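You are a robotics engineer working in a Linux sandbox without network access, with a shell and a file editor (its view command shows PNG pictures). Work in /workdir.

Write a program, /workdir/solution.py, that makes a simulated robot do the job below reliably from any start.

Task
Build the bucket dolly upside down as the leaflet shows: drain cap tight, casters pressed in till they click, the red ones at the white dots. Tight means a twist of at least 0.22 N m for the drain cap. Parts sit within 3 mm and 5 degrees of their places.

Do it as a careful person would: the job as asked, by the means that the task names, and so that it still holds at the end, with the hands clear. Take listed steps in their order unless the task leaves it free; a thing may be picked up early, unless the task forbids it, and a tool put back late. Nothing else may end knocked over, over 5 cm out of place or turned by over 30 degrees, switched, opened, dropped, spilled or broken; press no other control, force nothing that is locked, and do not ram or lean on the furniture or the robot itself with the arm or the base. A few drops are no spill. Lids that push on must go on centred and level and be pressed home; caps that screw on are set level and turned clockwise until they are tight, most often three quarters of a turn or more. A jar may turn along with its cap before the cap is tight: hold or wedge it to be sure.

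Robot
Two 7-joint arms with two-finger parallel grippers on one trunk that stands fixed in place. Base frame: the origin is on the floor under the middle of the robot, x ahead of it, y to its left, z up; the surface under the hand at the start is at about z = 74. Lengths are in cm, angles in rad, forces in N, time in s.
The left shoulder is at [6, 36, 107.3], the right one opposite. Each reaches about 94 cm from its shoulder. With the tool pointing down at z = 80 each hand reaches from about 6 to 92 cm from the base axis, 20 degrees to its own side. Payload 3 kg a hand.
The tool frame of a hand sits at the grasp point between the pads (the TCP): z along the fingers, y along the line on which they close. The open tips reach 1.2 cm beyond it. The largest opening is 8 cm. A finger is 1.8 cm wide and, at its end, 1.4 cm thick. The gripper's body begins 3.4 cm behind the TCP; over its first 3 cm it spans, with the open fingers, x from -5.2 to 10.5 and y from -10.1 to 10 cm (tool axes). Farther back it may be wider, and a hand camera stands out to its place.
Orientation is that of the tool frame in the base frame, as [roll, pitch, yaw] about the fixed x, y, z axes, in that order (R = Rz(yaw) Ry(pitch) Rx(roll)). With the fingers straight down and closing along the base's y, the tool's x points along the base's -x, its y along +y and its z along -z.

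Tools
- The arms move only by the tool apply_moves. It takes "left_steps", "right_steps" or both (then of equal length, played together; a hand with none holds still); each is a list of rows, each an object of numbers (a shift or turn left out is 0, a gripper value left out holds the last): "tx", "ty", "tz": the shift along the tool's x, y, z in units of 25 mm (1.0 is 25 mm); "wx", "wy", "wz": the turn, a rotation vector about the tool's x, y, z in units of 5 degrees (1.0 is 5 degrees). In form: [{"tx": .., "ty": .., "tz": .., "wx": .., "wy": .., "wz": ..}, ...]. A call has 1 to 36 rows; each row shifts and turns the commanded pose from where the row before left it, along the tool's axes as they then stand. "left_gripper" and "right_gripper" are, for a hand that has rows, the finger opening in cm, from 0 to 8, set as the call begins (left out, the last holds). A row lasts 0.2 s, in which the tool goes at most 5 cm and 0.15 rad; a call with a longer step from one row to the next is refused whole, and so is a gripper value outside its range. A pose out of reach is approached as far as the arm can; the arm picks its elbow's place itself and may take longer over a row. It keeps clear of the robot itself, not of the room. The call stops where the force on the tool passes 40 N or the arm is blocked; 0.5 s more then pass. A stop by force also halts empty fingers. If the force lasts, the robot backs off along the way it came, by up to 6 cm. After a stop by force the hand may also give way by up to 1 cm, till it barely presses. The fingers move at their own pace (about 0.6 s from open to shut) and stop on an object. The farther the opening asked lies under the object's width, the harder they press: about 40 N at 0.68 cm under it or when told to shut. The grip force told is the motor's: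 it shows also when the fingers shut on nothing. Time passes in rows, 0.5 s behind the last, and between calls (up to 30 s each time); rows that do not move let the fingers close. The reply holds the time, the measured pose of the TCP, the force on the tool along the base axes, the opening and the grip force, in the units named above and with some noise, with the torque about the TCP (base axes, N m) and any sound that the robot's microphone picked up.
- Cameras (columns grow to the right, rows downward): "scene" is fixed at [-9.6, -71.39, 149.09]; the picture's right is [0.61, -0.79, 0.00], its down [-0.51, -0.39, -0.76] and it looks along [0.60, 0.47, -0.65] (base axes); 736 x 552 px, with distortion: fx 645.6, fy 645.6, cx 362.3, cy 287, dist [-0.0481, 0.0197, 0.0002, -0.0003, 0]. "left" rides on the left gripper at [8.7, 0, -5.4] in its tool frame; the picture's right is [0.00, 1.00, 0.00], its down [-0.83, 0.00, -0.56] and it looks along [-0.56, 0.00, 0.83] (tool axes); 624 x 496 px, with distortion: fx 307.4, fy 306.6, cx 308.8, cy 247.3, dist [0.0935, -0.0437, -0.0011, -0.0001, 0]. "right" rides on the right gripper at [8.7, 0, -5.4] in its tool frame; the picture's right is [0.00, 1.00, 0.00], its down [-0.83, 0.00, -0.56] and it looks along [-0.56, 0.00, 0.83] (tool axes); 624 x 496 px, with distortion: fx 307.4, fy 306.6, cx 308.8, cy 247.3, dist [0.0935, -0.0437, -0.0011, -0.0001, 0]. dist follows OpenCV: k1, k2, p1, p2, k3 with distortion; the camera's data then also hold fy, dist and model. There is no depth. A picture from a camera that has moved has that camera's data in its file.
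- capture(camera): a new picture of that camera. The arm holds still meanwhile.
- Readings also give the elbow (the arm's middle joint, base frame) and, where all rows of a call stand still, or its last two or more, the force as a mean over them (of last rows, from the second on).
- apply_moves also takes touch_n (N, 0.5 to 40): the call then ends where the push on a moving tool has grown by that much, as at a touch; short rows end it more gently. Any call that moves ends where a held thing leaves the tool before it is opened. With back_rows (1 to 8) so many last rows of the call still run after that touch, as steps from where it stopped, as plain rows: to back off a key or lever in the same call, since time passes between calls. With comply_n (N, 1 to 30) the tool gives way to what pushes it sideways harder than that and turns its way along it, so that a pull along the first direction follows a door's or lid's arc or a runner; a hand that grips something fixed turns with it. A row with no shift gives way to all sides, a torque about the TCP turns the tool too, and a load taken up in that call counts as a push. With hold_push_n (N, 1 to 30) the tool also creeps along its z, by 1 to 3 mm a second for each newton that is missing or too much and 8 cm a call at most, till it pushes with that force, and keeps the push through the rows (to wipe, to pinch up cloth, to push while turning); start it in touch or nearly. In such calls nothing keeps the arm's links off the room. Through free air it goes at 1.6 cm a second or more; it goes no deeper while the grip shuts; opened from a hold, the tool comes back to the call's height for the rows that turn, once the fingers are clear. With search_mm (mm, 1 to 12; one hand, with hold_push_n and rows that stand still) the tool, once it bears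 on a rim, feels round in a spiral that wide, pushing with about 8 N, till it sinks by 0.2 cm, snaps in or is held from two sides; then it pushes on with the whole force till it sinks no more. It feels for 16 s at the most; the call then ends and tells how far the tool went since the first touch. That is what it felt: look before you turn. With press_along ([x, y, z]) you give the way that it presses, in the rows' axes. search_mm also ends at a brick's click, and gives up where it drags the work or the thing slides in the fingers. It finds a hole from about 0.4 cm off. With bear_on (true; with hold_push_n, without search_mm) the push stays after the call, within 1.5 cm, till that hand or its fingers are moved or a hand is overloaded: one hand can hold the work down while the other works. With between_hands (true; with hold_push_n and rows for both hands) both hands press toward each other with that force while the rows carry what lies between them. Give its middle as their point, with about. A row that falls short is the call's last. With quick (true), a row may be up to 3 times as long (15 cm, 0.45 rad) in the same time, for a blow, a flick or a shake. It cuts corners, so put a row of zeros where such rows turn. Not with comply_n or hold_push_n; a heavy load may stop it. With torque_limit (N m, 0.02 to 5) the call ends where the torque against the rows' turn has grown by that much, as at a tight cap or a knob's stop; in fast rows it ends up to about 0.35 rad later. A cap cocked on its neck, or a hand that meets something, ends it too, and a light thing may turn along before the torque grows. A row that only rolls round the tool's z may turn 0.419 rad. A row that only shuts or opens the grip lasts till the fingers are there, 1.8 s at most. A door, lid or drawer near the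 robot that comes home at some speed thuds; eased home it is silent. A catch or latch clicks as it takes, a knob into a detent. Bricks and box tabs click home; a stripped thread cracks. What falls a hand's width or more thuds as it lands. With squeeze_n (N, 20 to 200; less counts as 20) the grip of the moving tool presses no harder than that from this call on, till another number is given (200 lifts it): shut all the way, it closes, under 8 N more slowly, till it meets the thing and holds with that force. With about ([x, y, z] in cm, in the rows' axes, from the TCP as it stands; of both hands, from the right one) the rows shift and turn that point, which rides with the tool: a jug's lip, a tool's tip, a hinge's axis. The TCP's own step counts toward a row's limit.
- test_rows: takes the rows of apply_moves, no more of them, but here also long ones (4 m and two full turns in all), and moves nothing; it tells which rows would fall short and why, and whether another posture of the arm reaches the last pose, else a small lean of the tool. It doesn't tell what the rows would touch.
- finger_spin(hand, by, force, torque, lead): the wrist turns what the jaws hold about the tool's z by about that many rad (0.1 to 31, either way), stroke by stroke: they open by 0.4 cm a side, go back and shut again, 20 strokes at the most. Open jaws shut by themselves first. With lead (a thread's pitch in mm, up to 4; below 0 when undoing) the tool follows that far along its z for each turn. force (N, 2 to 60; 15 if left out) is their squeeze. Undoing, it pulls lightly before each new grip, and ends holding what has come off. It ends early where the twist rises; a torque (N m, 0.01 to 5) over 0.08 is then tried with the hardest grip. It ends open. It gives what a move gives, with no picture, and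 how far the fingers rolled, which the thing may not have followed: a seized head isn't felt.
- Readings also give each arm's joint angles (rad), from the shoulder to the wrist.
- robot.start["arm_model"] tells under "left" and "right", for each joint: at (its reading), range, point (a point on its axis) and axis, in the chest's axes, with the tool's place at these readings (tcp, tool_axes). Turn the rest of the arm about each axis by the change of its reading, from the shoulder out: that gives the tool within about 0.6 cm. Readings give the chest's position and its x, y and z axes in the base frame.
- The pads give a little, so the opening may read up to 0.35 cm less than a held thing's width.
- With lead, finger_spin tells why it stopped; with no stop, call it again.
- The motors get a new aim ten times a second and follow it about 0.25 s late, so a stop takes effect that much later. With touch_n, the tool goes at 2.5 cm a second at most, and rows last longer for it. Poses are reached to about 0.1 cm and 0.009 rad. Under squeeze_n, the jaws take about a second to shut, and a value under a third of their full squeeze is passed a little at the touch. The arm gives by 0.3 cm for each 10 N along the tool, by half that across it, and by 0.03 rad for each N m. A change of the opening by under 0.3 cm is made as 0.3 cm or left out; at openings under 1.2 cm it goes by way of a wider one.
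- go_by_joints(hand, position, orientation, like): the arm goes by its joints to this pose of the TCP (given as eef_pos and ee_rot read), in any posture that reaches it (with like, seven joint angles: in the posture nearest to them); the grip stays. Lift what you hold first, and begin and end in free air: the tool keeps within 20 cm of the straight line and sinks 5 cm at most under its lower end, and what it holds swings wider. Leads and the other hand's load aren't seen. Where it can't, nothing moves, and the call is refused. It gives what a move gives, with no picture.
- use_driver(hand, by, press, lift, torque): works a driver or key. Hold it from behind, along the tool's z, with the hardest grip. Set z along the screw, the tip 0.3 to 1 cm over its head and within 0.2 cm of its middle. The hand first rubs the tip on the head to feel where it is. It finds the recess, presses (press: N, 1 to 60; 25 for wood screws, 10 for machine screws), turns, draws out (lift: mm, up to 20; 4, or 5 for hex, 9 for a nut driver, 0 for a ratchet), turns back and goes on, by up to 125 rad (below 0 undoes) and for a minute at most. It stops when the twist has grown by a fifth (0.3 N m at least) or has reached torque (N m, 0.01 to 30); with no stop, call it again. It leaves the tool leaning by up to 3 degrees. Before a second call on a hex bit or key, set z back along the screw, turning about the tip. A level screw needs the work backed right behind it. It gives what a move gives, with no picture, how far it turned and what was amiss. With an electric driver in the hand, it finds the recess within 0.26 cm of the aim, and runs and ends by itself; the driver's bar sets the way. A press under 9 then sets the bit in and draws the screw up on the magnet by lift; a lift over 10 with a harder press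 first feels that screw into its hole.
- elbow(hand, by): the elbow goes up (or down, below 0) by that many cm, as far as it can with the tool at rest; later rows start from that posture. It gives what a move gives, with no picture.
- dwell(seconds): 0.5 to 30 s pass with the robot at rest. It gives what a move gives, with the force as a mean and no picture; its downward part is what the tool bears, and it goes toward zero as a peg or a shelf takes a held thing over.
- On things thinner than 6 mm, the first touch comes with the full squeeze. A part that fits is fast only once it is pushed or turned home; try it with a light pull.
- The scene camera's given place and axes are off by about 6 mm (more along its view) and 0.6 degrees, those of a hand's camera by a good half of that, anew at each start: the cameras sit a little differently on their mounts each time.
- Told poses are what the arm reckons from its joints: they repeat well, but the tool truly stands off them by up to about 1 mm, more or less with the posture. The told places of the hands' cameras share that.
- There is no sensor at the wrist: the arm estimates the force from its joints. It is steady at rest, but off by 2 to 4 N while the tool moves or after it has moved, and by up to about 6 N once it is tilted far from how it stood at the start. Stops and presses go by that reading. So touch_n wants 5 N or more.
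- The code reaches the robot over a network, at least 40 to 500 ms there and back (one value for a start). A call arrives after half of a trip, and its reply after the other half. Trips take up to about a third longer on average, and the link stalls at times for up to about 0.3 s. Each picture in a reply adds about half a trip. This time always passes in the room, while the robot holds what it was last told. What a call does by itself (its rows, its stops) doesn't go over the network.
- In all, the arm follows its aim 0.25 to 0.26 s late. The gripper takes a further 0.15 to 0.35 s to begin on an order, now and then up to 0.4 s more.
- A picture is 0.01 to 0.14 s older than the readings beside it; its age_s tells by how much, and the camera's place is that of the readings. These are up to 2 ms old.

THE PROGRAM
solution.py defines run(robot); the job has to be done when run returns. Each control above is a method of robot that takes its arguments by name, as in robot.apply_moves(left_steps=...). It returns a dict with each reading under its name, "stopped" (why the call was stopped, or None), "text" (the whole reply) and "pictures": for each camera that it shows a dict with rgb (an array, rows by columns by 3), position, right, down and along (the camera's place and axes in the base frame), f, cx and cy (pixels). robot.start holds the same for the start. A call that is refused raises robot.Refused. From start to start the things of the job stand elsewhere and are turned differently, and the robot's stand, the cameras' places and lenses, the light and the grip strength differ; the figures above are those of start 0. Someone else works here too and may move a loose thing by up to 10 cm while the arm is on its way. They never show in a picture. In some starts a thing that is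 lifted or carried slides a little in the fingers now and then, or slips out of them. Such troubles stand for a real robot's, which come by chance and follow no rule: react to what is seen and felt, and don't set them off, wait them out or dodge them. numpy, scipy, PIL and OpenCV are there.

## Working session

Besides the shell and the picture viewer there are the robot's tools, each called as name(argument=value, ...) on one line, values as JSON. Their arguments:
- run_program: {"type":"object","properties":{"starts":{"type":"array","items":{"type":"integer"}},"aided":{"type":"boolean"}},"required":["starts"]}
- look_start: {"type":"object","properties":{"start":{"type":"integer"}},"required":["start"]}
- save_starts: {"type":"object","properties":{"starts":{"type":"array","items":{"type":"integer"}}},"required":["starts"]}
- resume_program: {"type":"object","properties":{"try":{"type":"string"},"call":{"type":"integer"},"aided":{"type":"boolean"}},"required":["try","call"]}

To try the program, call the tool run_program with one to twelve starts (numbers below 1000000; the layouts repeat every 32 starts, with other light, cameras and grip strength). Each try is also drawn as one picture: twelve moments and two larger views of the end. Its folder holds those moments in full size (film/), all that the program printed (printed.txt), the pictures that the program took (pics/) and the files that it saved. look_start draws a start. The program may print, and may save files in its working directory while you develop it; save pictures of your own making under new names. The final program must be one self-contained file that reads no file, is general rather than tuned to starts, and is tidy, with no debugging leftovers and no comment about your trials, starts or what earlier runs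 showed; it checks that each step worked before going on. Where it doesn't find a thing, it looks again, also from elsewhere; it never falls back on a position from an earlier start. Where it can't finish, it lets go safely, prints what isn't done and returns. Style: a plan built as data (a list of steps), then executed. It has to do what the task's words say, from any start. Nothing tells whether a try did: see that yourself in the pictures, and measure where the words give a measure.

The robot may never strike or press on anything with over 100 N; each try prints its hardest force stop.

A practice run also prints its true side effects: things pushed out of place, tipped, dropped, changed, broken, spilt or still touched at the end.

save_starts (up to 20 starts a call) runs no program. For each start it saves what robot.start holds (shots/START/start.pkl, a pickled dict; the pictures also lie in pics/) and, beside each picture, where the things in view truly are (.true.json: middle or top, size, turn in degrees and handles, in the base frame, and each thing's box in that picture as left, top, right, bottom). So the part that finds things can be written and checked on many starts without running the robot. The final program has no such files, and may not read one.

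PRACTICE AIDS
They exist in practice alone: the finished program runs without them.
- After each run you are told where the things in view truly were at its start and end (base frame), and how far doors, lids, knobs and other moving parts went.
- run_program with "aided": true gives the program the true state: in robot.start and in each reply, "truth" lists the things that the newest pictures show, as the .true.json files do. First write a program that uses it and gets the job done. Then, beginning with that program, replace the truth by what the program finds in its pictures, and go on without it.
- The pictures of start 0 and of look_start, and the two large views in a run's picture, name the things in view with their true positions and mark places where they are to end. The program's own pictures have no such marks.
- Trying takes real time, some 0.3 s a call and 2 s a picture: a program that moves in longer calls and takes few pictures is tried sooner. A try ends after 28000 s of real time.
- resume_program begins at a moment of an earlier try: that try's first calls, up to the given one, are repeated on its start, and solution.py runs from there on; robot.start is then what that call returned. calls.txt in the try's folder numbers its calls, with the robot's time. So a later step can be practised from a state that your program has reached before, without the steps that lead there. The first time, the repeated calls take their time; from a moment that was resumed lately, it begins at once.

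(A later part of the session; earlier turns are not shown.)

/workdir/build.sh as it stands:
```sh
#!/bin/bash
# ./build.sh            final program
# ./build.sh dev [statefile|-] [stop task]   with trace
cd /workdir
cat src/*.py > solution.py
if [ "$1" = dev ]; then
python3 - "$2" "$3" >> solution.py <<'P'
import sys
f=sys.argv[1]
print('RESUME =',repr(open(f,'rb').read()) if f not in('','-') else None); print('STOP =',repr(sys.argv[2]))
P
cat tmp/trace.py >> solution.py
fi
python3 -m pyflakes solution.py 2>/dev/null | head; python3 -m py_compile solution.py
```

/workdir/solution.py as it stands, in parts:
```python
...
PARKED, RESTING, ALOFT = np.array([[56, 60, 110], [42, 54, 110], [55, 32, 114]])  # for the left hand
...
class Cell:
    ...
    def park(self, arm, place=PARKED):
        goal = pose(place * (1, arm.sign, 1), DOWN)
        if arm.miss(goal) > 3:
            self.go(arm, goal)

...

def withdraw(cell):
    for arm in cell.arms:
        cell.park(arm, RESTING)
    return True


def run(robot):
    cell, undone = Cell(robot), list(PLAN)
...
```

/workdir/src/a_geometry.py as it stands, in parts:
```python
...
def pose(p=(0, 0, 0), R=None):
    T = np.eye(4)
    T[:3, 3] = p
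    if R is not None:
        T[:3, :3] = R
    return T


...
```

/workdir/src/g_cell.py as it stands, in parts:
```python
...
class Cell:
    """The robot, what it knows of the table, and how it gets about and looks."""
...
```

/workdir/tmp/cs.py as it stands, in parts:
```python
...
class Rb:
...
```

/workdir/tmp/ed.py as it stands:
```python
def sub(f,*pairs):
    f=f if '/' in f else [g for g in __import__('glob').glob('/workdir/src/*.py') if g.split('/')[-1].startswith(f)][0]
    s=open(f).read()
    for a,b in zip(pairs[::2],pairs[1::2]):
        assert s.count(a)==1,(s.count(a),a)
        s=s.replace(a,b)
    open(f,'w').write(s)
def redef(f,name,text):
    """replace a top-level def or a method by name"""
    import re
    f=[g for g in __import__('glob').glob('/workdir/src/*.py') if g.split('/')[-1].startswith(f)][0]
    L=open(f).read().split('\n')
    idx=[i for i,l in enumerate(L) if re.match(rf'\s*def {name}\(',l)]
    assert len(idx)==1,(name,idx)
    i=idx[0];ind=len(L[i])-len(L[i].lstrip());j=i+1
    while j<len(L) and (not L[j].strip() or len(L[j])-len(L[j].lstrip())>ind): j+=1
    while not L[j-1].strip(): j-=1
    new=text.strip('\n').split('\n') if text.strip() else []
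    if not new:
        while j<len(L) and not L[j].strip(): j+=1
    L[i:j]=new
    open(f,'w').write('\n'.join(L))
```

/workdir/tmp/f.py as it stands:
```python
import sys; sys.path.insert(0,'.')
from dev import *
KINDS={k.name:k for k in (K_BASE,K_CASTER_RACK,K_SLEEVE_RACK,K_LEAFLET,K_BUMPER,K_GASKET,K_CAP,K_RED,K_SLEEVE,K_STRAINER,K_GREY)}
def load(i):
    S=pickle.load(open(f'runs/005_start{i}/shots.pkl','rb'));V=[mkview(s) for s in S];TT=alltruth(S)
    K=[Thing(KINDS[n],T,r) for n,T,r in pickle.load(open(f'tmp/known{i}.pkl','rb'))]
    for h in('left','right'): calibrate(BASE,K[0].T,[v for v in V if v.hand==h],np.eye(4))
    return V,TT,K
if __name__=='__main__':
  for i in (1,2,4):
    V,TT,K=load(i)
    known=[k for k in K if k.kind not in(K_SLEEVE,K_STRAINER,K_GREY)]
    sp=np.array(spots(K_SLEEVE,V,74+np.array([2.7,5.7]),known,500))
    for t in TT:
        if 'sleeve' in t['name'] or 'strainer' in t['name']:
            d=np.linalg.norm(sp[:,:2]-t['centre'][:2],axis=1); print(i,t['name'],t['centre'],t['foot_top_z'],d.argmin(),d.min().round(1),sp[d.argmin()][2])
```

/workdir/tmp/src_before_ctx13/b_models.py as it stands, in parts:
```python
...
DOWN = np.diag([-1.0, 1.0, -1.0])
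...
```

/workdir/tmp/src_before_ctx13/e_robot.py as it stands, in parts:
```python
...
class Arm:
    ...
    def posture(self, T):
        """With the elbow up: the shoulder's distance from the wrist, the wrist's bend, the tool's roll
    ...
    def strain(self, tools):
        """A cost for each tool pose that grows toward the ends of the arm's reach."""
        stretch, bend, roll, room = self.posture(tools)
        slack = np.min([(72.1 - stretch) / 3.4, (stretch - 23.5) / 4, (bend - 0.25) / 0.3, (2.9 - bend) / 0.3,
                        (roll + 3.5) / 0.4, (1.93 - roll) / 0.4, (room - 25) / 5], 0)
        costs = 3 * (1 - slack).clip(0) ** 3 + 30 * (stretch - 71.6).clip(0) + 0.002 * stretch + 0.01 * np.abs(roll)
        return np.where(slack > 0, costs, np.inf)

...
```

View /workdir/runs/045_start105/film.png

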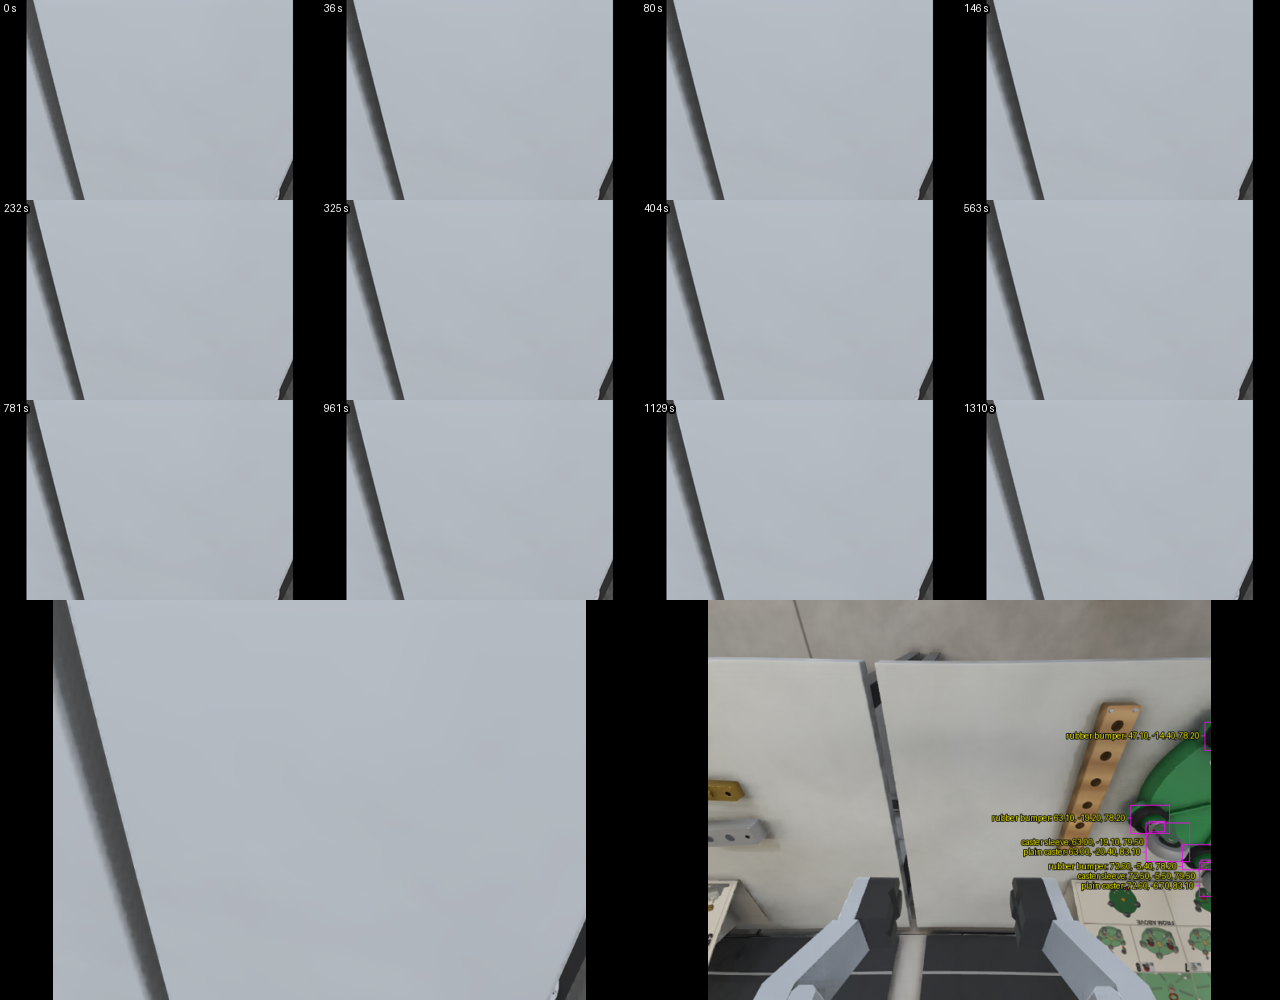

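```bash
cd /workdir && cat > tmp/last.py <<'E'
import sys,glob,cv2,numpy as np
ims=[]
for a in sys.argv[1:]:
    r,*ks=a.split(':')
    F=sorted(glob.glob(f'runs/{r}/pics/*.png'),key=lambda f:int(f.split('/')[-1].split('_')[0]))
    for k in ks:
        im=cv2.resize(cv2.imread(F[-int(k)]),(420,334)); cv2.putText(im,f"{r[-3:]} {F[-int(k)].split('/')[-1]}",(4,16),0,.55,(0,0,255),2); ims.append(im)
while len(ims)%3: ims.append(0*ims[0])
cv2.imwrite('tmp/a.png',np.vstack([np.hstack(ims[i:i+3]) for i in range(0,len(ims),3)]))
E
python3 tmp/last.py 045_start102:5:2:1 045_start105:5:2:1
```

```text
(no output)
```

View /workdir/tmp/a.png

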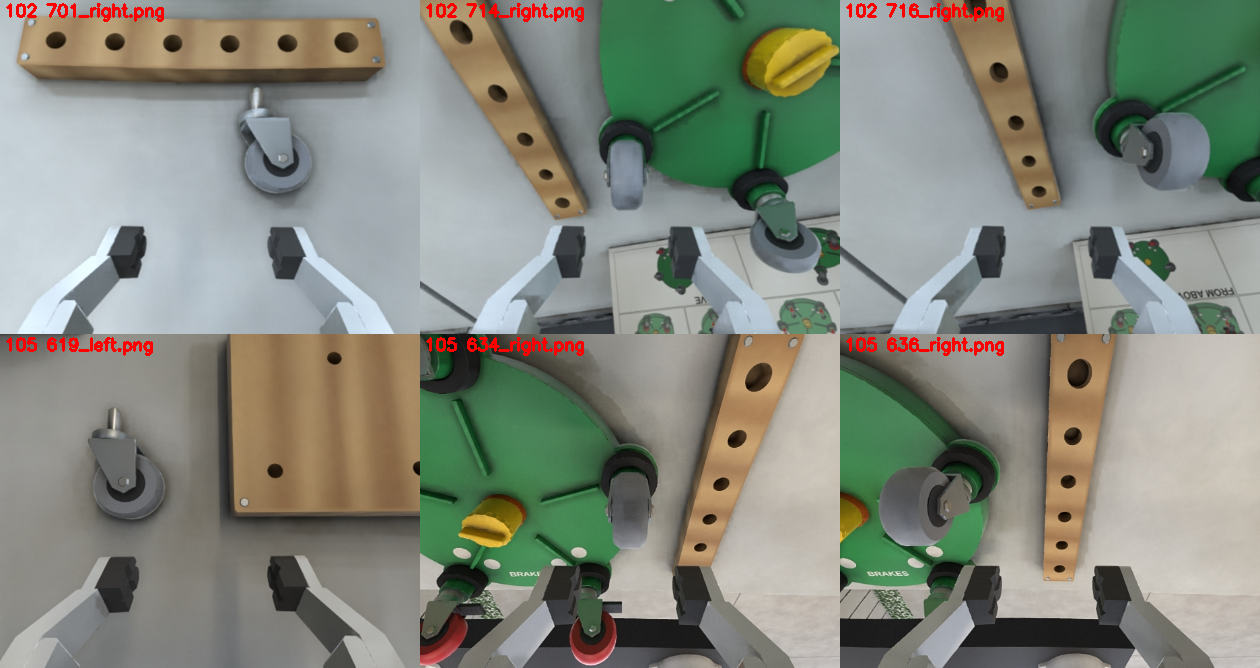

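```bash
cd /workdir && OMP_NUM_THREADS=1 python3 - <<'E'
import sys; sys.path.insert(0,'tmp')
from cs import *
c=Cell(Rb())
for p in ([42,54,110],[40,38,120],[44,36,118],[45,36,116],[46,34,116]):
    T=pose(p,DOWN); print(p,np.round(c.arms[0].posture(T),2),c.arms[0].strain(T))
E
grep -n "RESTING" src/*.py
```

```text
[42, 54, 110] [39.2   1.14 -0.46 90.54] 0.08303580426896802
[40, 38, 120] [41.88  1.46 -0.06 77.69] 0.08433875164956502
[44, 36, 118] [42.88  1.37 -0.   77.7 ] 0.08575779847920538
[45, 36, 116] [42.15  1.31 -0.   78.08] 0.0842947210684038
[46, 34, 116] [42.91  1.3   0.05 77.04] 0.08631148404837397
src/g_cell.py:9:PARKED, RESTING, ALOFT = np.array([[56, 60, 110], [42, 54, 110], [55, 32, 114]])  # for the left hand
src/h_skills.py:575:        cell.park(arm, RESTING)
```

```bash
cd /workdir && python3 - <<'E'
import sys; sys.path.insert(0,'tmp')
from ed import *
sub('g','[42, 54, 110]','[44, 36, 118]')
redef('h','withdraw','''
def withdraw(cell):
    """Takes the hands out to their own sides, then up to where they overlook the work."""
    for place, arm in itertools.product((PARKED, RESTING), cell.arms):
        cell.park(arm, place)
    return True
''')
E
./build.sh; OMP_NUM_THREADS=1 timeout 550 python3 tmp/mock.py 2 2>&1 | tail -3; cp solution.py tmp/final_v2.py
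```

```text
Not done: gasket over the drain
2 377 49 takes, drags [22, 0]
```

run_program(starts=[106,107,108,109,110,111])

```text
start 106: the program ran to its end; ended at 1712 s after 710 calls; force stops 0; side effects: none; picture: runs/046_start106/film.png
truly, at the start (base frame, cm): rubber bumper middle [56.5, -37.7, 74.8], turned -177.0 degrees; caster sleeve middle [83.7, -32.7, 75.5], turned -66.0 degrees; rubber bumper middle [61.3, -46.3, 74.8], turned 52.0 degrees; caster sleeve middle [88.9, -12.8, 75.5], turned -168.0 degrees; rubber bumper middle [65.0, -38.0, 74.8], turned -90.0 degrees; caster sleeve middle [52.7, -48.3, 75.5], turned 141.0 degrees; rubber bumper middle [58.1, -57.9, 74.8], turned 109.0 degrees; caster sleeve middle [77.8, -59.3, 75.5], turned 162.0 degrees; rubber bumper middle [74.8, -40.1, 74.8], turned 72.0 degrees; caster sleeve middle [70.7, -53.2, 75.5], turned -145.0 degrees; drain strainer middle [92.6, -47.6, 75.2], turned 145.0 degrees; drain gasket middle [89.4, -38.4, 74.4], turned 178.0 degrees; plain caster middle [56.0, 26.6, 78.3], turned -4.0 degrees; plain caster middle [69.0, 29.2, 78.8], turned -90.0 degrees; braked caster middle [64.6, 13.0, 75.5], turned 145.0 degrees; braked caster middle [85.9, 30.3, 75.5], turned -178.0 degrees
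truly, at the end (base frame, cm): rubber bumper middle [82.8, -5.5, 78.2], turned 106.0 degrees; rubber bumper middle [73.6, -19.4, 78.2], turned 158.0 degrees; caster sleeve middle [73.6, -19.5, 79.5], turned 165.0 degrees; rubber bumper middle [56.8, 1.6, 78.2], turned -107.0 degrees; caster sleeve middle [82.8, -5.6, 79.5], turned 48.0 degrees; rubber bumper middle [57.5, -15.0, 78.2], turned 125.0 degrees; caster sleeve middle [72.4, 7.5, 79.5], turned -143.0 degrees; rubber bumper middle [72.4, 7.6, 78.2], turned -178.0 degrees; caster sleeve middle [56.8, 1.7, 79.5], turned -90.0 degrees; drain gasket middle [68.5, -6.1, 77.8], turned -106.0 degrees; plain caster middle [82.9, -6.8, 83.1], turned -87.0 degrees; plain caster middle [72.5, 6.3, 83.1], turned -87.0 degrees; braked caster middle [56.8, 0.1, 83.1], turned -87.0 degrees; braked caster middle [57.6, -16.6, 83.1], turned -88.0 degrees; plain caster middle [73.6, -20.7, 83.1], turned -87.0 degrees; drain cap middle [68.6, -6.2, 80.1], turned -34.0 degrees
Mishap: a strainer slipped out of the fingers.
Mishap: a sleeve slipped out of the fingers.
The dolly is built.

start 107: the program ran to its end; ended at 1369 s after 593 calls; force stops 0; side effects: none; picture: runs/046_start107/film.png
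truly, at the start (base frame, cm): rubber bumper middle [49.8, -33.0, 74.8], turned -178.0 degrees; caster sleeve middle [58.7, -30.9, 75.5], turned -153.0 degrees; rubber bumper middle [54.0, -42.2, 74.8], turned 67.0 degrees; caster sleeve middle [85.2, -5.4, 75.5], turned -28.0 degrees; rubber bumper middle [62.2, -53.4, 74.8], turned -95.0 degrees; caster sleeve middle [85.5, -15.5, 75.5], turned 4.0 degrees; rubber bumper middle [87.4, -42.6, 74.8], turned 127.0 degrees; caster sleeve middle [54.5, -20.7, 75.5], turned 18.0 degrees; rubber bumper middle [70.1, -29.6, 74.8], turned 169.0 degrees; caster sleeve middle [83.5, -30.5, 75.5], turned -39.0 degrees; drain strainer middle [65.6, -38.1, 75.2], turned -77.0 degrees; drain gasket middle [66.8, -41.0, 74.4], turned -113.0 degrees; plain caster middle [56.1, 46.0, 75.5], turned -148.0 degrees; plain caster middle [68.5, 34.7, 78.3], turned 147.0 degrees; braked caster middle [59.0, 24.9, 78.8], turned -90.0 degrees; braked caster middle [90.6, 34.0, 75.5], turned 168.0 degrees
truly, at the end (base frame, cm): rubber bumper middle [52.1, -9.9, 78.2], turned 179.0 degrees; caster sleeve middle [77.4, -0.3, 79.5], turned 116.0 degrees; rubber bumper middle [51.4, 6.8, 78.2], turned 100.0 degrees; caster sleeve middle [68.3, -14.3, 79.5], turned -72.0 degrees; rubber bumper middle [66.9, 12.7, 78.2], turned -117.0 degrees; rubber bumper middle [68.3, -14.3, 78.2], turned 122.0 degrees; caster sleeve middle [67.0, 12.7, 79.5], turned 42.0 degrees; rubber bumper middle [77.4, -0.3, 78.2], turned 109.0 degrees; caster sleeve middle [51.4, 6.8, 79.5], turned 7.0 degrees; drain gasket middle [63.3, -1.0, 77.8], turned -92.0 degrees; plain caster middle [68.4, -15.5, 83.1], turned -87.0 degrees; plain caster middle [67.0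, 11.5, 83.1], turned -87.0 degrees; braked caster middle [51.4, 5.2, 83.1], turned -87.0 degrees; braked caster middle [52.3, -11.5, 83.1], turned -87.0 degrees; plain caster middle [77.5, -1.5, 83.1], turned -87.0 degrees; drain cap middle [63.2, -1.0, 80.1], turned 177.0 degrees
The dolly is built.

start 108: the program ran to its end; ended at 1557 s after 675 calls; force stops 0; side effects: none; picture: runs/046_start108/film.png
truly, at the start (base frame, cm): rubber bumper middle [44.1, -28.6, 74.8], turned -95.0 degrees; caster sleeve middle [59.7, -30.2, 75.5], turned -178.0 degrees; rubber bumper middle [46.6, -42.9, 74.8], turned 118.0 degrees; caster sleeve middle [72.1, -45.9, 75.5], turned 113.0 degrees; rubber bumper middle [53.2, -29.2, 74.8], turned 163.0 degrees; caster sleeve middle [66.9, -15.3, 75.5], turned 93.0 degrees; rubber bumper middle [61.6, -47.4, 74.8], turned 77.0 degrees; caster sleeve middle [80.3, -17.2, 75.5], turned -20.0 degrees; rubber bumper middle [82.7, -34.7, 74.8], turned 179.0 degrees; caster sleeve middle [69.0, -30.6, 75.5], turned -169.0 degrees; drain strainer middle [73.8, -25.5, 75.2], turned -109.0 degrees; drain gasket middle [64.1, -35.8, 74.4], turned 92.0 degrees; plain caster middle [44.3, 44.2, 75.5], turned -95.0 degrees; plain caster middle [57.9, 48.4, 75.5], turned 62.0 degrees; braked caster middle [54.0, 29.9, 78.8], turned -90.0 degrees; braked caster middle [66.9, 42.6, 78.8], turned -91.0 degrees
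truly, at the end (base frame, cm): rubber bumper middle [72.4, 3.5, 78.2], turned -56.0 degrees; caster sleeve middle [61.8, -9.4, 79.5], turned -161.0 degrees; rubber bumper middle [61.8, -9.4, 78.2], turned 136.0 degrees; caster sleeve middle [47.2, 13.4, 79.5], turned 157.0 degrees; rubber bumper middle [46.2, -3.4, 78.2], turned -159.0 degrees; caster sleeve middle [63.4, 17.5, 79.5], turned 25.0 degrees; rubber bumper middle [47.2, 13.4, 78.2], turned -139.0 degrees; caster sleeve middle [46.3, -3.3, 79.5], turned 6.0 degrees; rubber bumper middle [63.4, 17.6, 78.2], turned -167.0 degrees; caster sleeve middle [72.4, 3.5, 79.5], turned -153.0 degrees; drain gasket middle [58.3, 4.3, 77.8], turned -146.0 degrees; plain caster middle [63.3, 16.3, 83.1], turned -93.0 degrees; plain caster middle [61.7, -10.7, 83.1], turned -93.0 degrees; braked caster middle [46.2, -4.9, 83.1], turned -93.0 degrees; braked caster middle [47.2, 11.8, 83.1], turned -93.0 degrees; plain caster middle [72.3, 2.3, 83.1], turned -93.0 degrees
Mishap: the grasp of a strainer failed.
Mishap: a grey caster slipped out of the fingers.
The dolly is built.

start 109: the program ran to its end; ended at 1535 s after 651 calls; force stops 0; side effects: none; picture: runs/046_start109/film.png
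truly, at the start (base frame, cm): rubber bumper middle [53.6, -39.7, 74.8], turned -81.0 degrees; caster sleeve middle [70.2, -37.6, 75.5], turned 180.0 degrees; rubber bumper middle [85.7, -55.8, 74.8], turned -52.0 degrees; caster sleeve middle [94.7, -38.6, 75.5], turned -171.0 degrees; rubber bumper middle [61.8, -60.2, 74.8], turned -107.0 degrees; caster sleeve middle [60.7, -51.7, 75.5], turned 102.0 degrees; rubber bumper middle [65.4, -44.1, 74.8], turned -111.0 degrees; caster sleeve middle [58.3, -46.8, 75.5], turned -57.0 degrees; rubber bumper middle [71.1, -56.1, 74.8], turned -41.0 degrees; caster sleeve middle [63.0, -37.1, 75.5], turned -151.0 degrees; drain strainer middle [89.4, -19.1, 75.2], turned -94.0 degrees; drain gasket middle [89.0, -28.5, 74.4], turned -72.0 degrees; plain caster middle [67.1, 40.4, 75.5], turned -120.0 degrees; plain caster middle [69.0, 29.2, 78.8], turned -90.0 degrees; braked caster middle [61.4, 12.4, 75.5], turned 149.0 degrees; braked caster middle [87.3, 28.0, 75.5], turned -135.0 degrees
truly, at the end (base frame, cm): rubber bumper middle [82.4, -6.0, 78.2], turned 93.0 degrees; caster sleeve middle [56.5, 1.7, 79.5], turned -154.0 degrees; rubber bumper middle [73.1, -19.7, 78.2], turned -68.0 degrees; caster sleeve middle [73.0, -19.7, 79.5], turned -88.0 degrees; rubber bumper middle [72.2, 7.2, 78.2], turned 35.0 degrees; caster sleeve middle [72.3, 7.3, 79.5], turned 60.0 degrees; rubber bumper middle [56.5, 1.7, 78.2], turned -111.0 degrees; caster sleeve middle [82.4, -5.9, 79.5], turned -141.0 degrees; rubber bumper middle [57.0, -15.0, 78.2], turned 66.0 degrees; drain gasket middle [68.2, -6.4, 77.8], turned -11.0 degrees; plain caster middle [72.3, 6.0, 83.1], turned -88.0 degrees; plain caster middle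 [82.5, -7.2, 83.1], turned -88.0 degrees; braked caster middle [56.5, 0.1, 83.1], turned -89.0 degrees; braked caster middle [57.0, -16.5, 83.1], turned -88.0 degrees; plain caster middle [73.0, -21.0, 83.1], turned -88.0 degrees; drain cap middle [68.2, -6.3, 80.1], turned -49.0 degrees
Mishap: the grasp of a strainer failed.
The dolly is built.

start 110: the program ran to its end; ended at 1291 s after 601 calls; force stops 0; side effects: none; picture: runs/046_start110/film.png
truly, at the start (base frame, cm): rubber bumper middle [73.8, -45.0, 74.8], turned 56.0 degrees; caster sleeve middle [51.6, -28.9, 75.5], turned 55.0 degrees; rubber bumper middle [47.7, -37.8, 74.8], turned 148.0 degrees; caster sleeve middle [49.7, -47.9, 75.5], turned 124.0 degrees; rubber bumper middle [88.3, -35.8, 74.8], turned -171.0 degrees; caster sleeve middle [45.0, -26.2, 75.5], turned 127.0 degrees; rubber bumper middle [84.6, -26.4, 74.8], turned -166.0 degrees; caster sleeve middle [62.1, -54.2, 75.5], turned 29.0 degrees; rubber bumper middle [63.9, -35.1, 74.8], turned -91.0 degrees; caster sleeve middle [85.9, -0.4, 75.5], turned 70.0 degrees; drain strainer middle [86.7, -13.3, 75.2], turned -171.0 degrees; drain gasket middle [56.0, -38.7, 74.4], turned -137.0 degrees; plain caster middle [52.0, 42.4, 75.5], turned 47.0 degrees; plain caster middle [64.0, 34.2, 78.8], turned -90.0 degrees; braked caster middle [59.0, 24.9, 78.8], turned -90.0 degrees; braked caster middle [84.9, 24.1, 75.5], turned 157.0 degrees
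truly, at the end (base frame, cm): rubber bumper middle [77.8, 0.5, 78.2], turned 3.0 degrees; caster sleeve middle [68.9, -13.6, 79.5], turned 70.0 degrees; rubber bumper middle [52.7, -9.5, 78.2], turned -159.0 degrees; caster sleeve middle [77.9, 0.4, 79.5], turned -56.0 degrees; rubber bumper middle [68.9, -13.7, 78.2], turned -80.0 degrees; caster sleeve middle [67.2, 13.3, 79.5], turned 160.0 degrees; rubber bumper middle [51.8, 7.2, 78.2], turned -97.0 degrees; caster sleeve middle [51.7, 7.2, 79.5], turned 94.0 degrees; rubber bumper middle [67.2, 13.3, 78.2], turned 62.0 degrees; drain gasket middle [63.7, -0.6, 77.8], turned -117.0 degrees; plain caster middle [67.3, 12.0, 83.1], turned -87.0 degrees; plain caster middle [77.9, -0.8, 83.1], turned -87.0 degrees; braked caster middle [51.8, 5.6, 83.1], turned -87.0 degrees; braked caster middle [52.8, -11.0, 83.1], turned -86.0 degrees; plain caster middle [68.9, -14.9, 83.1], turned -87.0 degrees; drain cap middle [63.7, -0.5, 80.1], turned -49.0 degrees
The dolly is built.

start 111: the program ran to its end; ended at 1310 s after 632 calls; force stops 0; side effects: none; picture: runs/046_start111/film.png
truly, at the start (base frame, cm): rubber bumper middle [54.0, -38.1, 74.8], turned -93.0 degrees; caster sleeve middle [81.8, -41.0, 75.5], turned -148.0 degrees; rubber bumper middle [50.2, -52.9, 74.8], turned 135.0 degrees; caster sleeve middle [72.2, -25.4, 75.5], turned 90.0 degrees; rubber bumper middle [60.1, -47.7, 74.8], turned -105.0 degrees; caster sleeve middle [76.7, -40.2, 75.5], turned -91.0 degrees; rubber bumper middle [71.4, -52.7, 74.8], turned 78.0 degrees; caster sleeve middle [83.3, -21.1, 75.5], turned 82.0 degrees; rubber bumper middle [68.0, -42.7, 74.8], turned -180.0 degrees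; caster sleeve middle [47.4, -36.3, 75.5], turned 164.0 degrees; drain strainer middle [64.5, -35.5, 75.2], turned -139.0 degrees; drain gasket middle [79.8, -55.4, 74.4], turned -151.0 degrees; plain caster middle [46.3, 30.9, 75.5], turned 148.0 degrees; plain caster middle [64.0, 29.2, 78.8], turned -90.0 degrees; braked caster middle [58.1, 12.7, 75.5], turned -126.0 degrees; braked caster middle [63.8, 45.9, 75.5], turned -69.0 degrees
truly, at the end (base frame, cm): rubber bumper middle [52.3, -14.1, 78.2], turned -83.0 degrees; caster sleeve middle [52.0, 2.7, 79.5], turned -97.0 degrees; rubber bumper middle [68.2, -18.9, 78.2], turned -178.0 degrees; caster sleeve middle [77.8, -5.2, 79.5], turned 114.0 degrees; rubber bumper middle [52.0, 2.7, 78.2], turned 46.0 degrees; caster sleeve middle [67.8, 8.1, 79.5], turned -61.0 degrees; rubber bumper middle [67.7, 8.1, 78.2], turned 113.0 degrees; caster sleeve middle [68.2, -18.9, 79.5], turned 91.0 degrees; rubber bumper middle [77.7, -5.2, 78.2], turned -171.0 degrees; caster sleeve middle [52.2, -14.0, 79.5], turned -161.0 degrees; drain gasket middle [63.5, -5.5, 77.8], turned -102.0 degrees; plain caster middle [68.2, -20.1, 83.1], turned -89.0 degrees; plain caster middle [77.8, -6.5, 83.1], turned -89.0 degrees; braked caster middle [52.3, -15.5, 83.1], turned -89.0 degrees; braked caster middle [52.0, 1.2, 83.1], turned -89.0 degrees; plain caster middle [67.8, 6.9, 83.1], turned -89.0 degrees
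The dolly is built.
```

```bash
cd /workdir && cmp solution.py tmp/final_v2.py && echo same
cat > tmp/ends.py <<'E'
import sys,glob,cv2,numpy as np
ims=[]
for d in sorted(glob.glob(f'runs/{sys.argv[1]}_*')):
    im=cv2.resize(cv2.imread(d+'/film.png')[600:],(800,250),interpolation=cv2.INTER_AREA); cv2.putText(im,d[-3:],(2,16),0,.55,(0,0,255),2); ims.append(im)
while len(ims)%2: ims.append(0*ims[0])
cv2.imwrite('tmp/a.png',np.vstack([np.hstack(ims[i:i+2]) for i in range(0,len(ims),2)]))
E
python3 tmp/ends.py 046
```

```text
same
```

View /workdir/tmp/a.png

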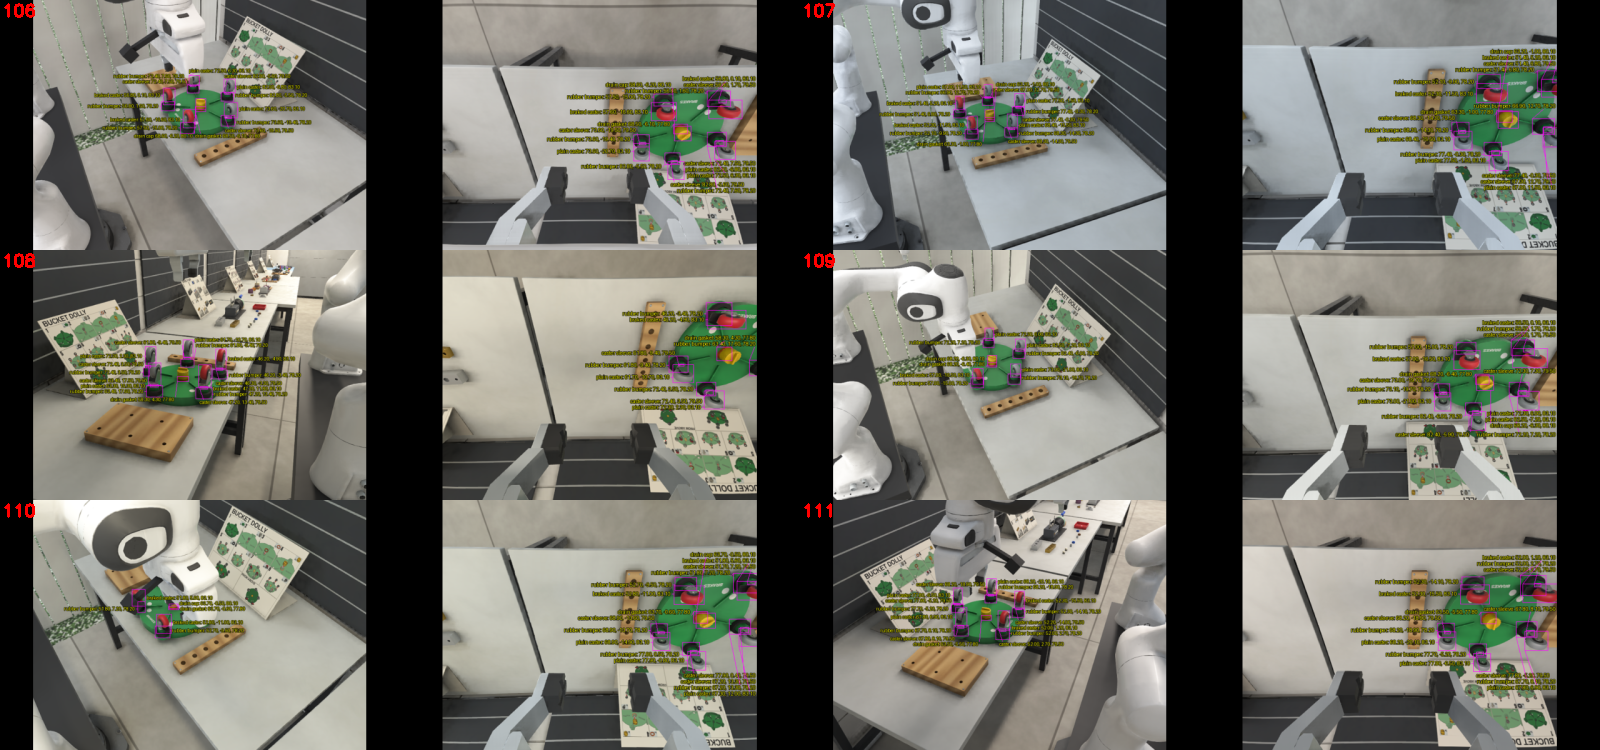

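run_program(starts=[112,113,114,115,116,117])

```text
start 112: the program ran to its end; ended at 1448 s after 627 calls; force stops 0; side effects: none; picture: runs/047_start112/film.png
truly, at the start (base frame, cm): rubber bumper middle [52.9, -32.3, 74.8], turned 102.0 degrees; caster sleeve middle [52.4, -43.4, 75.5], turned -86.0 degrees; rubber bumper middle [59.7, -44.5, 74.8], turned -95.0 degrees; caster sleeve middle [78.9, -30.8, 75.5], turned -118.0 degrees; rubber bumper middle [62.8, -32.2, 74.8], turned 179.0 degrees; caster sleeve middle [68.8, -31.4, 75.5], turned 106.0 degrees; rubber bumper middle [88.7, -32.7, 74.8], turned 134.0 degrees; caster sleeve middle [68.1, -48.9, 75.5], turned 169.0 degrees; rubber bumper middle [72.1, -42.3, 74.8], turned 119.0 degrees; caster sleeve middle [73.9, -54.1, 75.5], turned 66.0 degrees; drain strainer middle [89.1, -8.2, 75.2], turned -103.0 degrees; drain gasket middle [54.0, -52.8, 74.4], turned 66.0 degrees; plain caster middle [51.5, 44.7, 75.5], turned 57.0 degrees; plain caster middle [67.3, 48.1, 75.5], turned 87.0 degrees; braked caster middle [64.0, 24.9, 78.8], turned -90.0 degrees; braked caster middle [88.8, 31.8, 75.5], turned -157.0 degrees
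truly, at the end (base frame, cm): rubber bumper middle [82.3, -0.4, 78.2], turned 21.0 degrees; caster sleeve middle [82.3, -0.4, 79.5], turned -149.0 degrees; rubber bumper middle [72.3, 12.9, 78.2], turned 88.0 degrees; caster sleeve middle [72.7, -14.1, 79.5], turned -98.0 degrees; rubber bumper middle [56.8, -9.1, 78.2], turned 179.0 degrees; caster sleeve middle [72.3, 12.9, 79.5], turned 55.0 degrees; rubber bumper middle [72.7, -14.1, 78.2], turned -174.0 degrees; caster sleeve middle [56.5, 7.5, 79.5], turned -135.0 degrees; rubber bumper middle [56.5, 7.6, 78.2], turned 156.0 degrees; caster sleeve middle [56.8, -9.1, 79.5], turned 115.0 degrees; drain gasket middle [68.2, -0.7, 77.8], turned 108.0 degrees; plain caster middle [72.7, -15.3, 83.1], turned -89.0 degrees; plain caster middle [72.3, 11.7, 83.1], turned -89.0 degrees; braked caster middle [56.5, 6.0, 83.1], turned -89.0 degrees; braked caster middle [56.8, -10.7, 83.1], turned -89.0 degrees; plain caster middle [82.3, -1.7, 83.1], turned -89.0 degrees
The dolly is built.

start 113: the program ran to its end; ended at 1245 s after 588 calls; force stops 0; side effects: none; picture: runs/047_start113/film.png
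truly, at the start (base frame, cm): rubber bumper middle [42.7, -38.9, 74.8], turned -100.0 degrees; caster sleeve middle [40.1, -16.6, 75.5], turned 15.0 degrees; rubber bumper middle [46.2, -57.5, 74.8], turned -141.0 degrees; caster sleeve middle [70.5, -43.4, 75.5], turned 35.0 degrees; rubber bumper middle [62.0, -54.8, 74.8], turned 38.0 degrees; caster sleeve middle [80.9, -25.2, 75.5], turned -83.0 degrees; rubber bumper middle [52.0, -45.0, 74.8], turned -81.0 degrees; caster sleeve middle [75.8, -30.7, 75.5], turned 70.0 degrees; rubber bumper middle [61.6, -36.4, 74.8], turned 149.0 degrees; caster sleeve middle [44.9, -49.2, 75.5], turned -99.0 degrees; drain strainer middle [81.2, -33.3, 75.2], turned -127.0 degrees; drain gasket middle [81.0, -45.1, 74.4], turned 158.0 degrees; plain caster middle [41.7, 29.1, 75.5], turned -41.0 degrees; plain caster middle [58.1, 33.6, 78.3], turned -109.0 degrees; braked caster middle [50.7, 12.9, 75.5], turned 129.0 degrees; braked caster middle [73.9, 39.1, 75.5], turned -155.0 degrees
truly, at the end (base frame, cm): rubber bumper middle [62.9, -19.9, 78.2], turned -174.0 degrees; caster sleeve middle [62.7, 7.1, 79.5], turned -3.0 degrees; rubber bumper middle [47.0, -14.8, 78.2], turned -69.0 degrees; caster sleeve middle [72.6, -6.4, 79.5], turned 74.0 degrees; rubber bumper middle [72.5, -6.4, 78.2], turned 139.0 degrees; caster sleeve middle [62.8, -19.9, 79.5], turned -71.0 degrees; rubber bumper middle [46.8, 1.9, 78.2], turned -10.0 degrees; rubber bumper middle [62.6, 7.1, 78.2], turned 95.0 degrees; drain gasket middle [58.5, -6.5, 77.8], turned -163.0 degrees; plain caster middle [62.8, -21.2, 83.1], turned -90.0 degrees; plain caster middle [72.6, -7.6, 83.1], turned -90.0 degrees; braked caster middle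 [46.9, -16.4, 83.1], turned -90.0 degrees; braked caster middle [46.9, 0.3, 83.1], turned -89.0 degrees; plain caster middle [62.7, 5.9, 83.1], turned -90.0 degrees; drain cap middle [58.4, -6.4, 80.1], turned -122.0 degrees
The dolly is built.

start 114: the program ran to its end; ended at 1296 s after 530 calls; force stops 0; side effects: none; picture: runs/047_start114/film.png
truly, at the start (base frame, cm): rubber bumper middle [37.3, -36.1, 74.8], turned -111.0 degrees; caster sleeve middle [63.8, -50.8, 75.5], turned 60.0 degrees; rubber bumper middle [43.4, -51.7, 74.8], turned -137.0 degrees; caster sleeve middle [37.4, -23.2, 75.5], turned 96.0 degrees; rubber bumper middle [48.2, -31.4, 74.8], turned -55.0 degrees; caster sleeve middle [74.0, -12.1, 75.5], turned 83.0 degrees; rubber bumper middle [52.9, -50.3, 74.8], turned 36.0 degrees; caster sleeve middle [51.4, -41.8, 75.5], turned 11.0 degrees; rubber bumper middle [84.8, -20.3, 74.8], turned 100.0 degrees; caster sleeve middle [35.3, -6.6, 75.5], turned 67.0 degrees; drain strainer middle [58.4, -40.4, 75.2], turned 94.0 degrees; drain gasket middle [68.3, -36.9, 74.4], turned -105.0 degrees; plain caster middle [39.2, 35.8, 75.5], turned -32.0 degrees; plain caster middle [52.0, 38.6, 78.3], turned -77.0 degrees; braked caster middle [50.6, 17.2, 75.5], turned 50.0 degrees; braked caster middle [63.9, 38.3, 78.3], turned -88.0 degrees
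truly, at the end (base frame, cm): rubber bumper middle [67.4, -1.2, 78.2], turned -125.0 degrees; caster sleeve middle [67.3, -1.2, 79.5], turned 106.0 degrees; rubber bumper middle [41.5, -9.5, 78.2], turned -69.0 degrees; caster sleeve middle [57.6, 12.4, 79.5], turned 129.0 degrees; rubber bumper middle [57.6, 12.4, 78.2], turned 71.0 degrees; caster sleeve middle [41.7, 7.2, 79.5], turned 123.0 degrees; rubber bumper middle [41.7, 7.2, 78.2], turned 99.0 degrees; caster sleeve middle [41.6, -9.4, 79.5], turned 39.0 degrees; rubber bumper middle [57.4, -14.7, 78.2], turned 142.0 degrees; caster sleeve middle [57.5, -14.7, 79.5], turned 41.0 degrees; drain gasket middle [53.1, -1.2, 77.8], turned -53.0 degrees; plain caster middle [57.4, -15.9, 83.1], turned -90.0 degrees; plain caster middle [57.6, 11.1, 83.1], turned -90.0 degrees; braked caster middle [41.6, -11.0, 83.1], turned -90.0 degrees; braked caster middle [41.7, 5.7, 83.1], turned -90.0 degrees; plain caster middle [67.3, -2.5, 83.1], turned -89.0 degrees
The dolly is built.

start 115: the program ran to its end; ended at 1554 s after 697 calls; force stops 0; side effects: none; picture: runs/047_start115/film.png
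truly, at the start (base frame, cm): rubber bumper middle [43.6, -40.7, 74.8], turned 13.0 degrees; caster sleeve middle [39.6, -25.3, 75.5], turned 154.0 degrees; rubber bumper middle [46.4, -51.9, 74.8], turned 95.0 degrees; caster sleeve middle [73.6, -42.4, 75.5], turned 155.0 degrees; rubber bumper middle [56.4, -50.7, 74.8], turned 96.0 degrees; caster sleeve middle [56.5, -34.5, 75.8], turned -90.0 degrees; rubber bumper middle [81.0, -41.0, 74.8], turned 167.0 degrees; caster sleeve middle [48.2, -62.0, 75.5], turned 175.0 degrees; rubber bumper middle [67.2, -43.2, 74.8], turned -98.0 degrees; caster sleeve middle [82.9, -48.7, 75.5], turned -137.0 degrees; drain strainer middle [73.4, -53.3, 75.2], turned 71.0 degrees; drain gasket middle [51.5, -43.3, 74.4], turned -2.0 degrees; plain caster middle [51.7, 33.4, 75.5], turned 59.0 degrees; plain caster middle [65.2, 35.5, 75.5], turned -162.0 degrees; braked caster middle [54.0, 14.9, 78.8], turned -90.0 degrees; braked caster middle [79.1, 12.2, 75.5], turned 76.0 degrees
truly, at the end (base frame, cm): rubber bumper middle [62.9, -24.4, 78.2], turned -96.0 degrees; caster sleeve middle [61.8, 2.7, 79.5], turned -168.0 degrees; rubber bumper middle [46.9, -19.8, 78.2], turned 133.0 degrees; caster sleeve middle [72.2, -10.4, 79.5], turned 170.0 degrees; rubber bumper middle [46.2, -3.1, 78.2], turned 162.0 degrees; caster sleeve middle [62.9, -24.3, 79.5], turned -73.0 degrees; rubber bumper middle [61.9, 2.7, 78.2], turned -150.0 degrees; caster sleeve middle [46.8, -19.8, 79.5], turned -131.0 degrees; rubber bumper middle [72.2, -10.5, 78.2], turned -77.0 degrees; caster sleeve middle [46.2, -3.1, 79.5], turned -88.0 degrees; drain gasket middle [58.0, -11.1, 77.8], turned 39.0 degrees; plain caster middle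 [63.0, -25.5, 83.1], turned -88.0 degrees; plain caster middle [61.9, 1.4, 83.1], turned -88.0 degrees; braked caster middle [46.2, -4.7, 83.1], turned -87.0 degrees; braked caster middle [46.9, -21.3, 83.1], turned -88.0 degrees; plain caster middle [72.2, -11.6, 83.1], turned -88.0 degrees
The dolly is built.

start 116: the program ran to its end; ended at 1207 s after 590 calls; force stops 0; side effects: none; picture: runs/047_start116/film.png
truly, at the start (base frame, cm): rubber bumper middle [52.4, -42.4, 74.8], turned -169.0 degrees; caster sleeve middle [59.2, -45.2, 75.5], turned -155.0 degrees; rubber bumper middle [50.5, -51.7, 74.8], turned 166.0 degrees; caster sleeve middle [67.5, -25.9, 75.5], turned -61.0 degrees; rubber bumper middle [61.5, -37.9, 74.8], turned -96.0 degrees; caster sleeve middle [44.6, -25.7, 75.5], turned 5.0 degrees; rubber bumper middle [60.6, -56.5, 74.8], turned -148.0 degrees; caster sleeve middle [69.9, -44.7, 75.5], turned -139.0 degrees; rubber bumper middle [69.8, -38.1, 74.8], turned -93.0 degrees; caster sleeve middle [84.5, -29.4, 75.5], turned 121.0 degrees; drain strainer middle [84.3, -20.2, 75.2], turned 166.0 degrees; drain gasket middle [88.7, -47.1, 74.4], turned 158.0 degrees; plain caster middle [54.3, 31.3, 78.4], turned -104.0 degrees; plain caster middle [64.0, 29.2, 78.8], turned -90.0 degrees; braked caster middle [60.4, 13.1, 75.5], turned -99.0 degrees; braked caster middle [81.8, 34.0, 75.5], turned -76.0 degrees
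truly, at the end (base frame, cm): rubber bumper middle [67.2, -18.9, 78.2], turned -129.0 degrees; rubber bumper middle [51.2, -14.1, 78.2], turned -128.0 degrees; rubber bumper middle [50.9, 2.6, 78.2], turned 42.0 degrees; caster sleeve middle [66.7, 8.1, 79.5], turned 37.0 degrees; rubber bumper middle [66.7, 8.1, 78.2], turned -167.0 degrees; caster sleeve middle [76.7, -5.2, 79.5], turned -98.0 degrees; rubber bumper middle [76.8, -5.3, 78.2], turned -96.0 degrees; caster sleeve middle [67.2, -19.0, 79.5], turned 127.0 degrees; drain gasket middle [62.5, -5.4, 77.8], turned -113.0 degrees; plain caster middle [67.2, -20.2, 83.1], turned -88.0 degrees; plain caster middle [76.8, -6.5, 83.1], turned -88.0 degrees; braked caster middle [51.3, -15.7, 83.1], turned -88.0 degrees; braked caster middle [50.9, 1.0, 83.1], turned -89.0 degrees; plain caster middle [66.7, 6.8, 83.1], turned -89.0 degrees; drain cap middle [62.5, -5.5, 80.1], turned -37.0 degrees
The dolly is built.

start 117: the program ran to its end; ended at 1611 s after 698 calls; force stops 1, the hardest at 40 N; side effects: none; picture: runs/047_start117/film.png
truly, at the start (base frame, cm): rubber bumper middle [46.0, -38.0, 74.8], turned -90.0 degrees; caster sleeve middle [40.1, -38.9, 75.5], turned -102.0 degrees; rubber bumper middle [49.8, -46.6, 74.8], turned 100.0 degrees; caster sleeve middle [43.1, -45.5, 75.5], turned -35.0 degrees; rubber bumper middle [54.5, -35.3, 74.8], turned 139.0 degrees; caster sleeve middle [78.7, -8.8, 75.5], turned 127.0 degrees; rubber bumper middle [61.3, -50.3, 74.8], turned 40.0 degrees; caster sleeve middle [78.8, -21.1, 75.5], turned 6.0 degrees; rubber bumper middle [44.5, -59.1, 74.8], turned -158.0 degrees; caster sleeve middle [75.1, -49.8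, 75.5], turned 53.0 degrees; drain strainer middle [81.1, -36.4, 75.2], turned 113.0 degrees; drain gasket middle [65.5, -39.2, 74.4], turned 65.0 degrees; plain caster middle [40.5, 27.1, 75.5], turned 68.0 degrees; plain caster middle [63.8, 46.0, 75.5], turned 48.0 degrees; braked caster middle [54.0, 19.9, 78.8], turned -90.0 degrees; braked caster middle [69.0, 28.9, 78.8], turned -90.0 degrees
truly, at the end (base frame, cm): rubber bumper middle [61.9, -19.4, 78.2], turned -148.0 degrees; caster sleeve middle [62.0, -19.4, 79.5], turned -80.0 degrees; rubber bumper middle [46.1, 2.5, 78.2], turned 171.0 degrees; rubber bumper middle [62.1, 7.6, 78.2], turned -147.0 degrees; rubber bumper middle [71.8, -5.9, 78.2], turned 161.0 degrees; caster sleeve middle [62.1, 7.6, 79.5], turned 21.0 degrees; rubber bumper middle [46.2, -14.3, 78.2], turned -109.0 degrees; caster sleeve middle [71.8, -6.0, 79.5], turned 94.0 degrees; drain gasket middle [57.6, -6.0, 77.8], turned 42.0 degrees; plain caster middle [62.0, 6.3, 83.1], turned -90.0 degrees; plain caster middle [71.8, -7.2, 83.1], turned -90.0 degrees; braked caster middle [46.1, -15.8, 83.1], turned -90.0 degrees; braked caster middle [46.1, 0.9, 83.1], turned -90.0 degrees; plain caster middle [62.0, -20.7, 83.1], turned -90.0 degrees; drain cap middle [57.6, -5.9, 80.1], turned -96.0 degrees
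Mishap: the grasp of a grey caster failed.
Mishap: the fingers met something on their way to a bumper.
Mishap: a grey caster slipped out of the fingers.
The dolly is built.
```

```bash
cd /workdir; python3 tmp/ends.py 047; grep -v "s apply_moves$\|s capture$" runs/047_start117/calls.txt | head; cmp solution.py runs/047_start117/solution.py && cmp solution.py runs/046_start106/solution.py && echo "solution.py is the tested version"; cat runs/04[67]_*/printed.txt | sort | uniq -c
```

```text
636 1453.8 s dwell
solution.py is the tested version
      2 Mishap: a grey caster slipped out of the fingers.
      1 Mishap: a sleeve slipped out of the fingers.
      1 Mishap: a strainer slipped out of the fingers.
      1 Mishap: the fingers met something on their way to a bumper.
      1 Mishap: the grasp of a grey caster failed.
      2 Mishap: the grasp of a strainer failed.
     12 The dolly is built.
```

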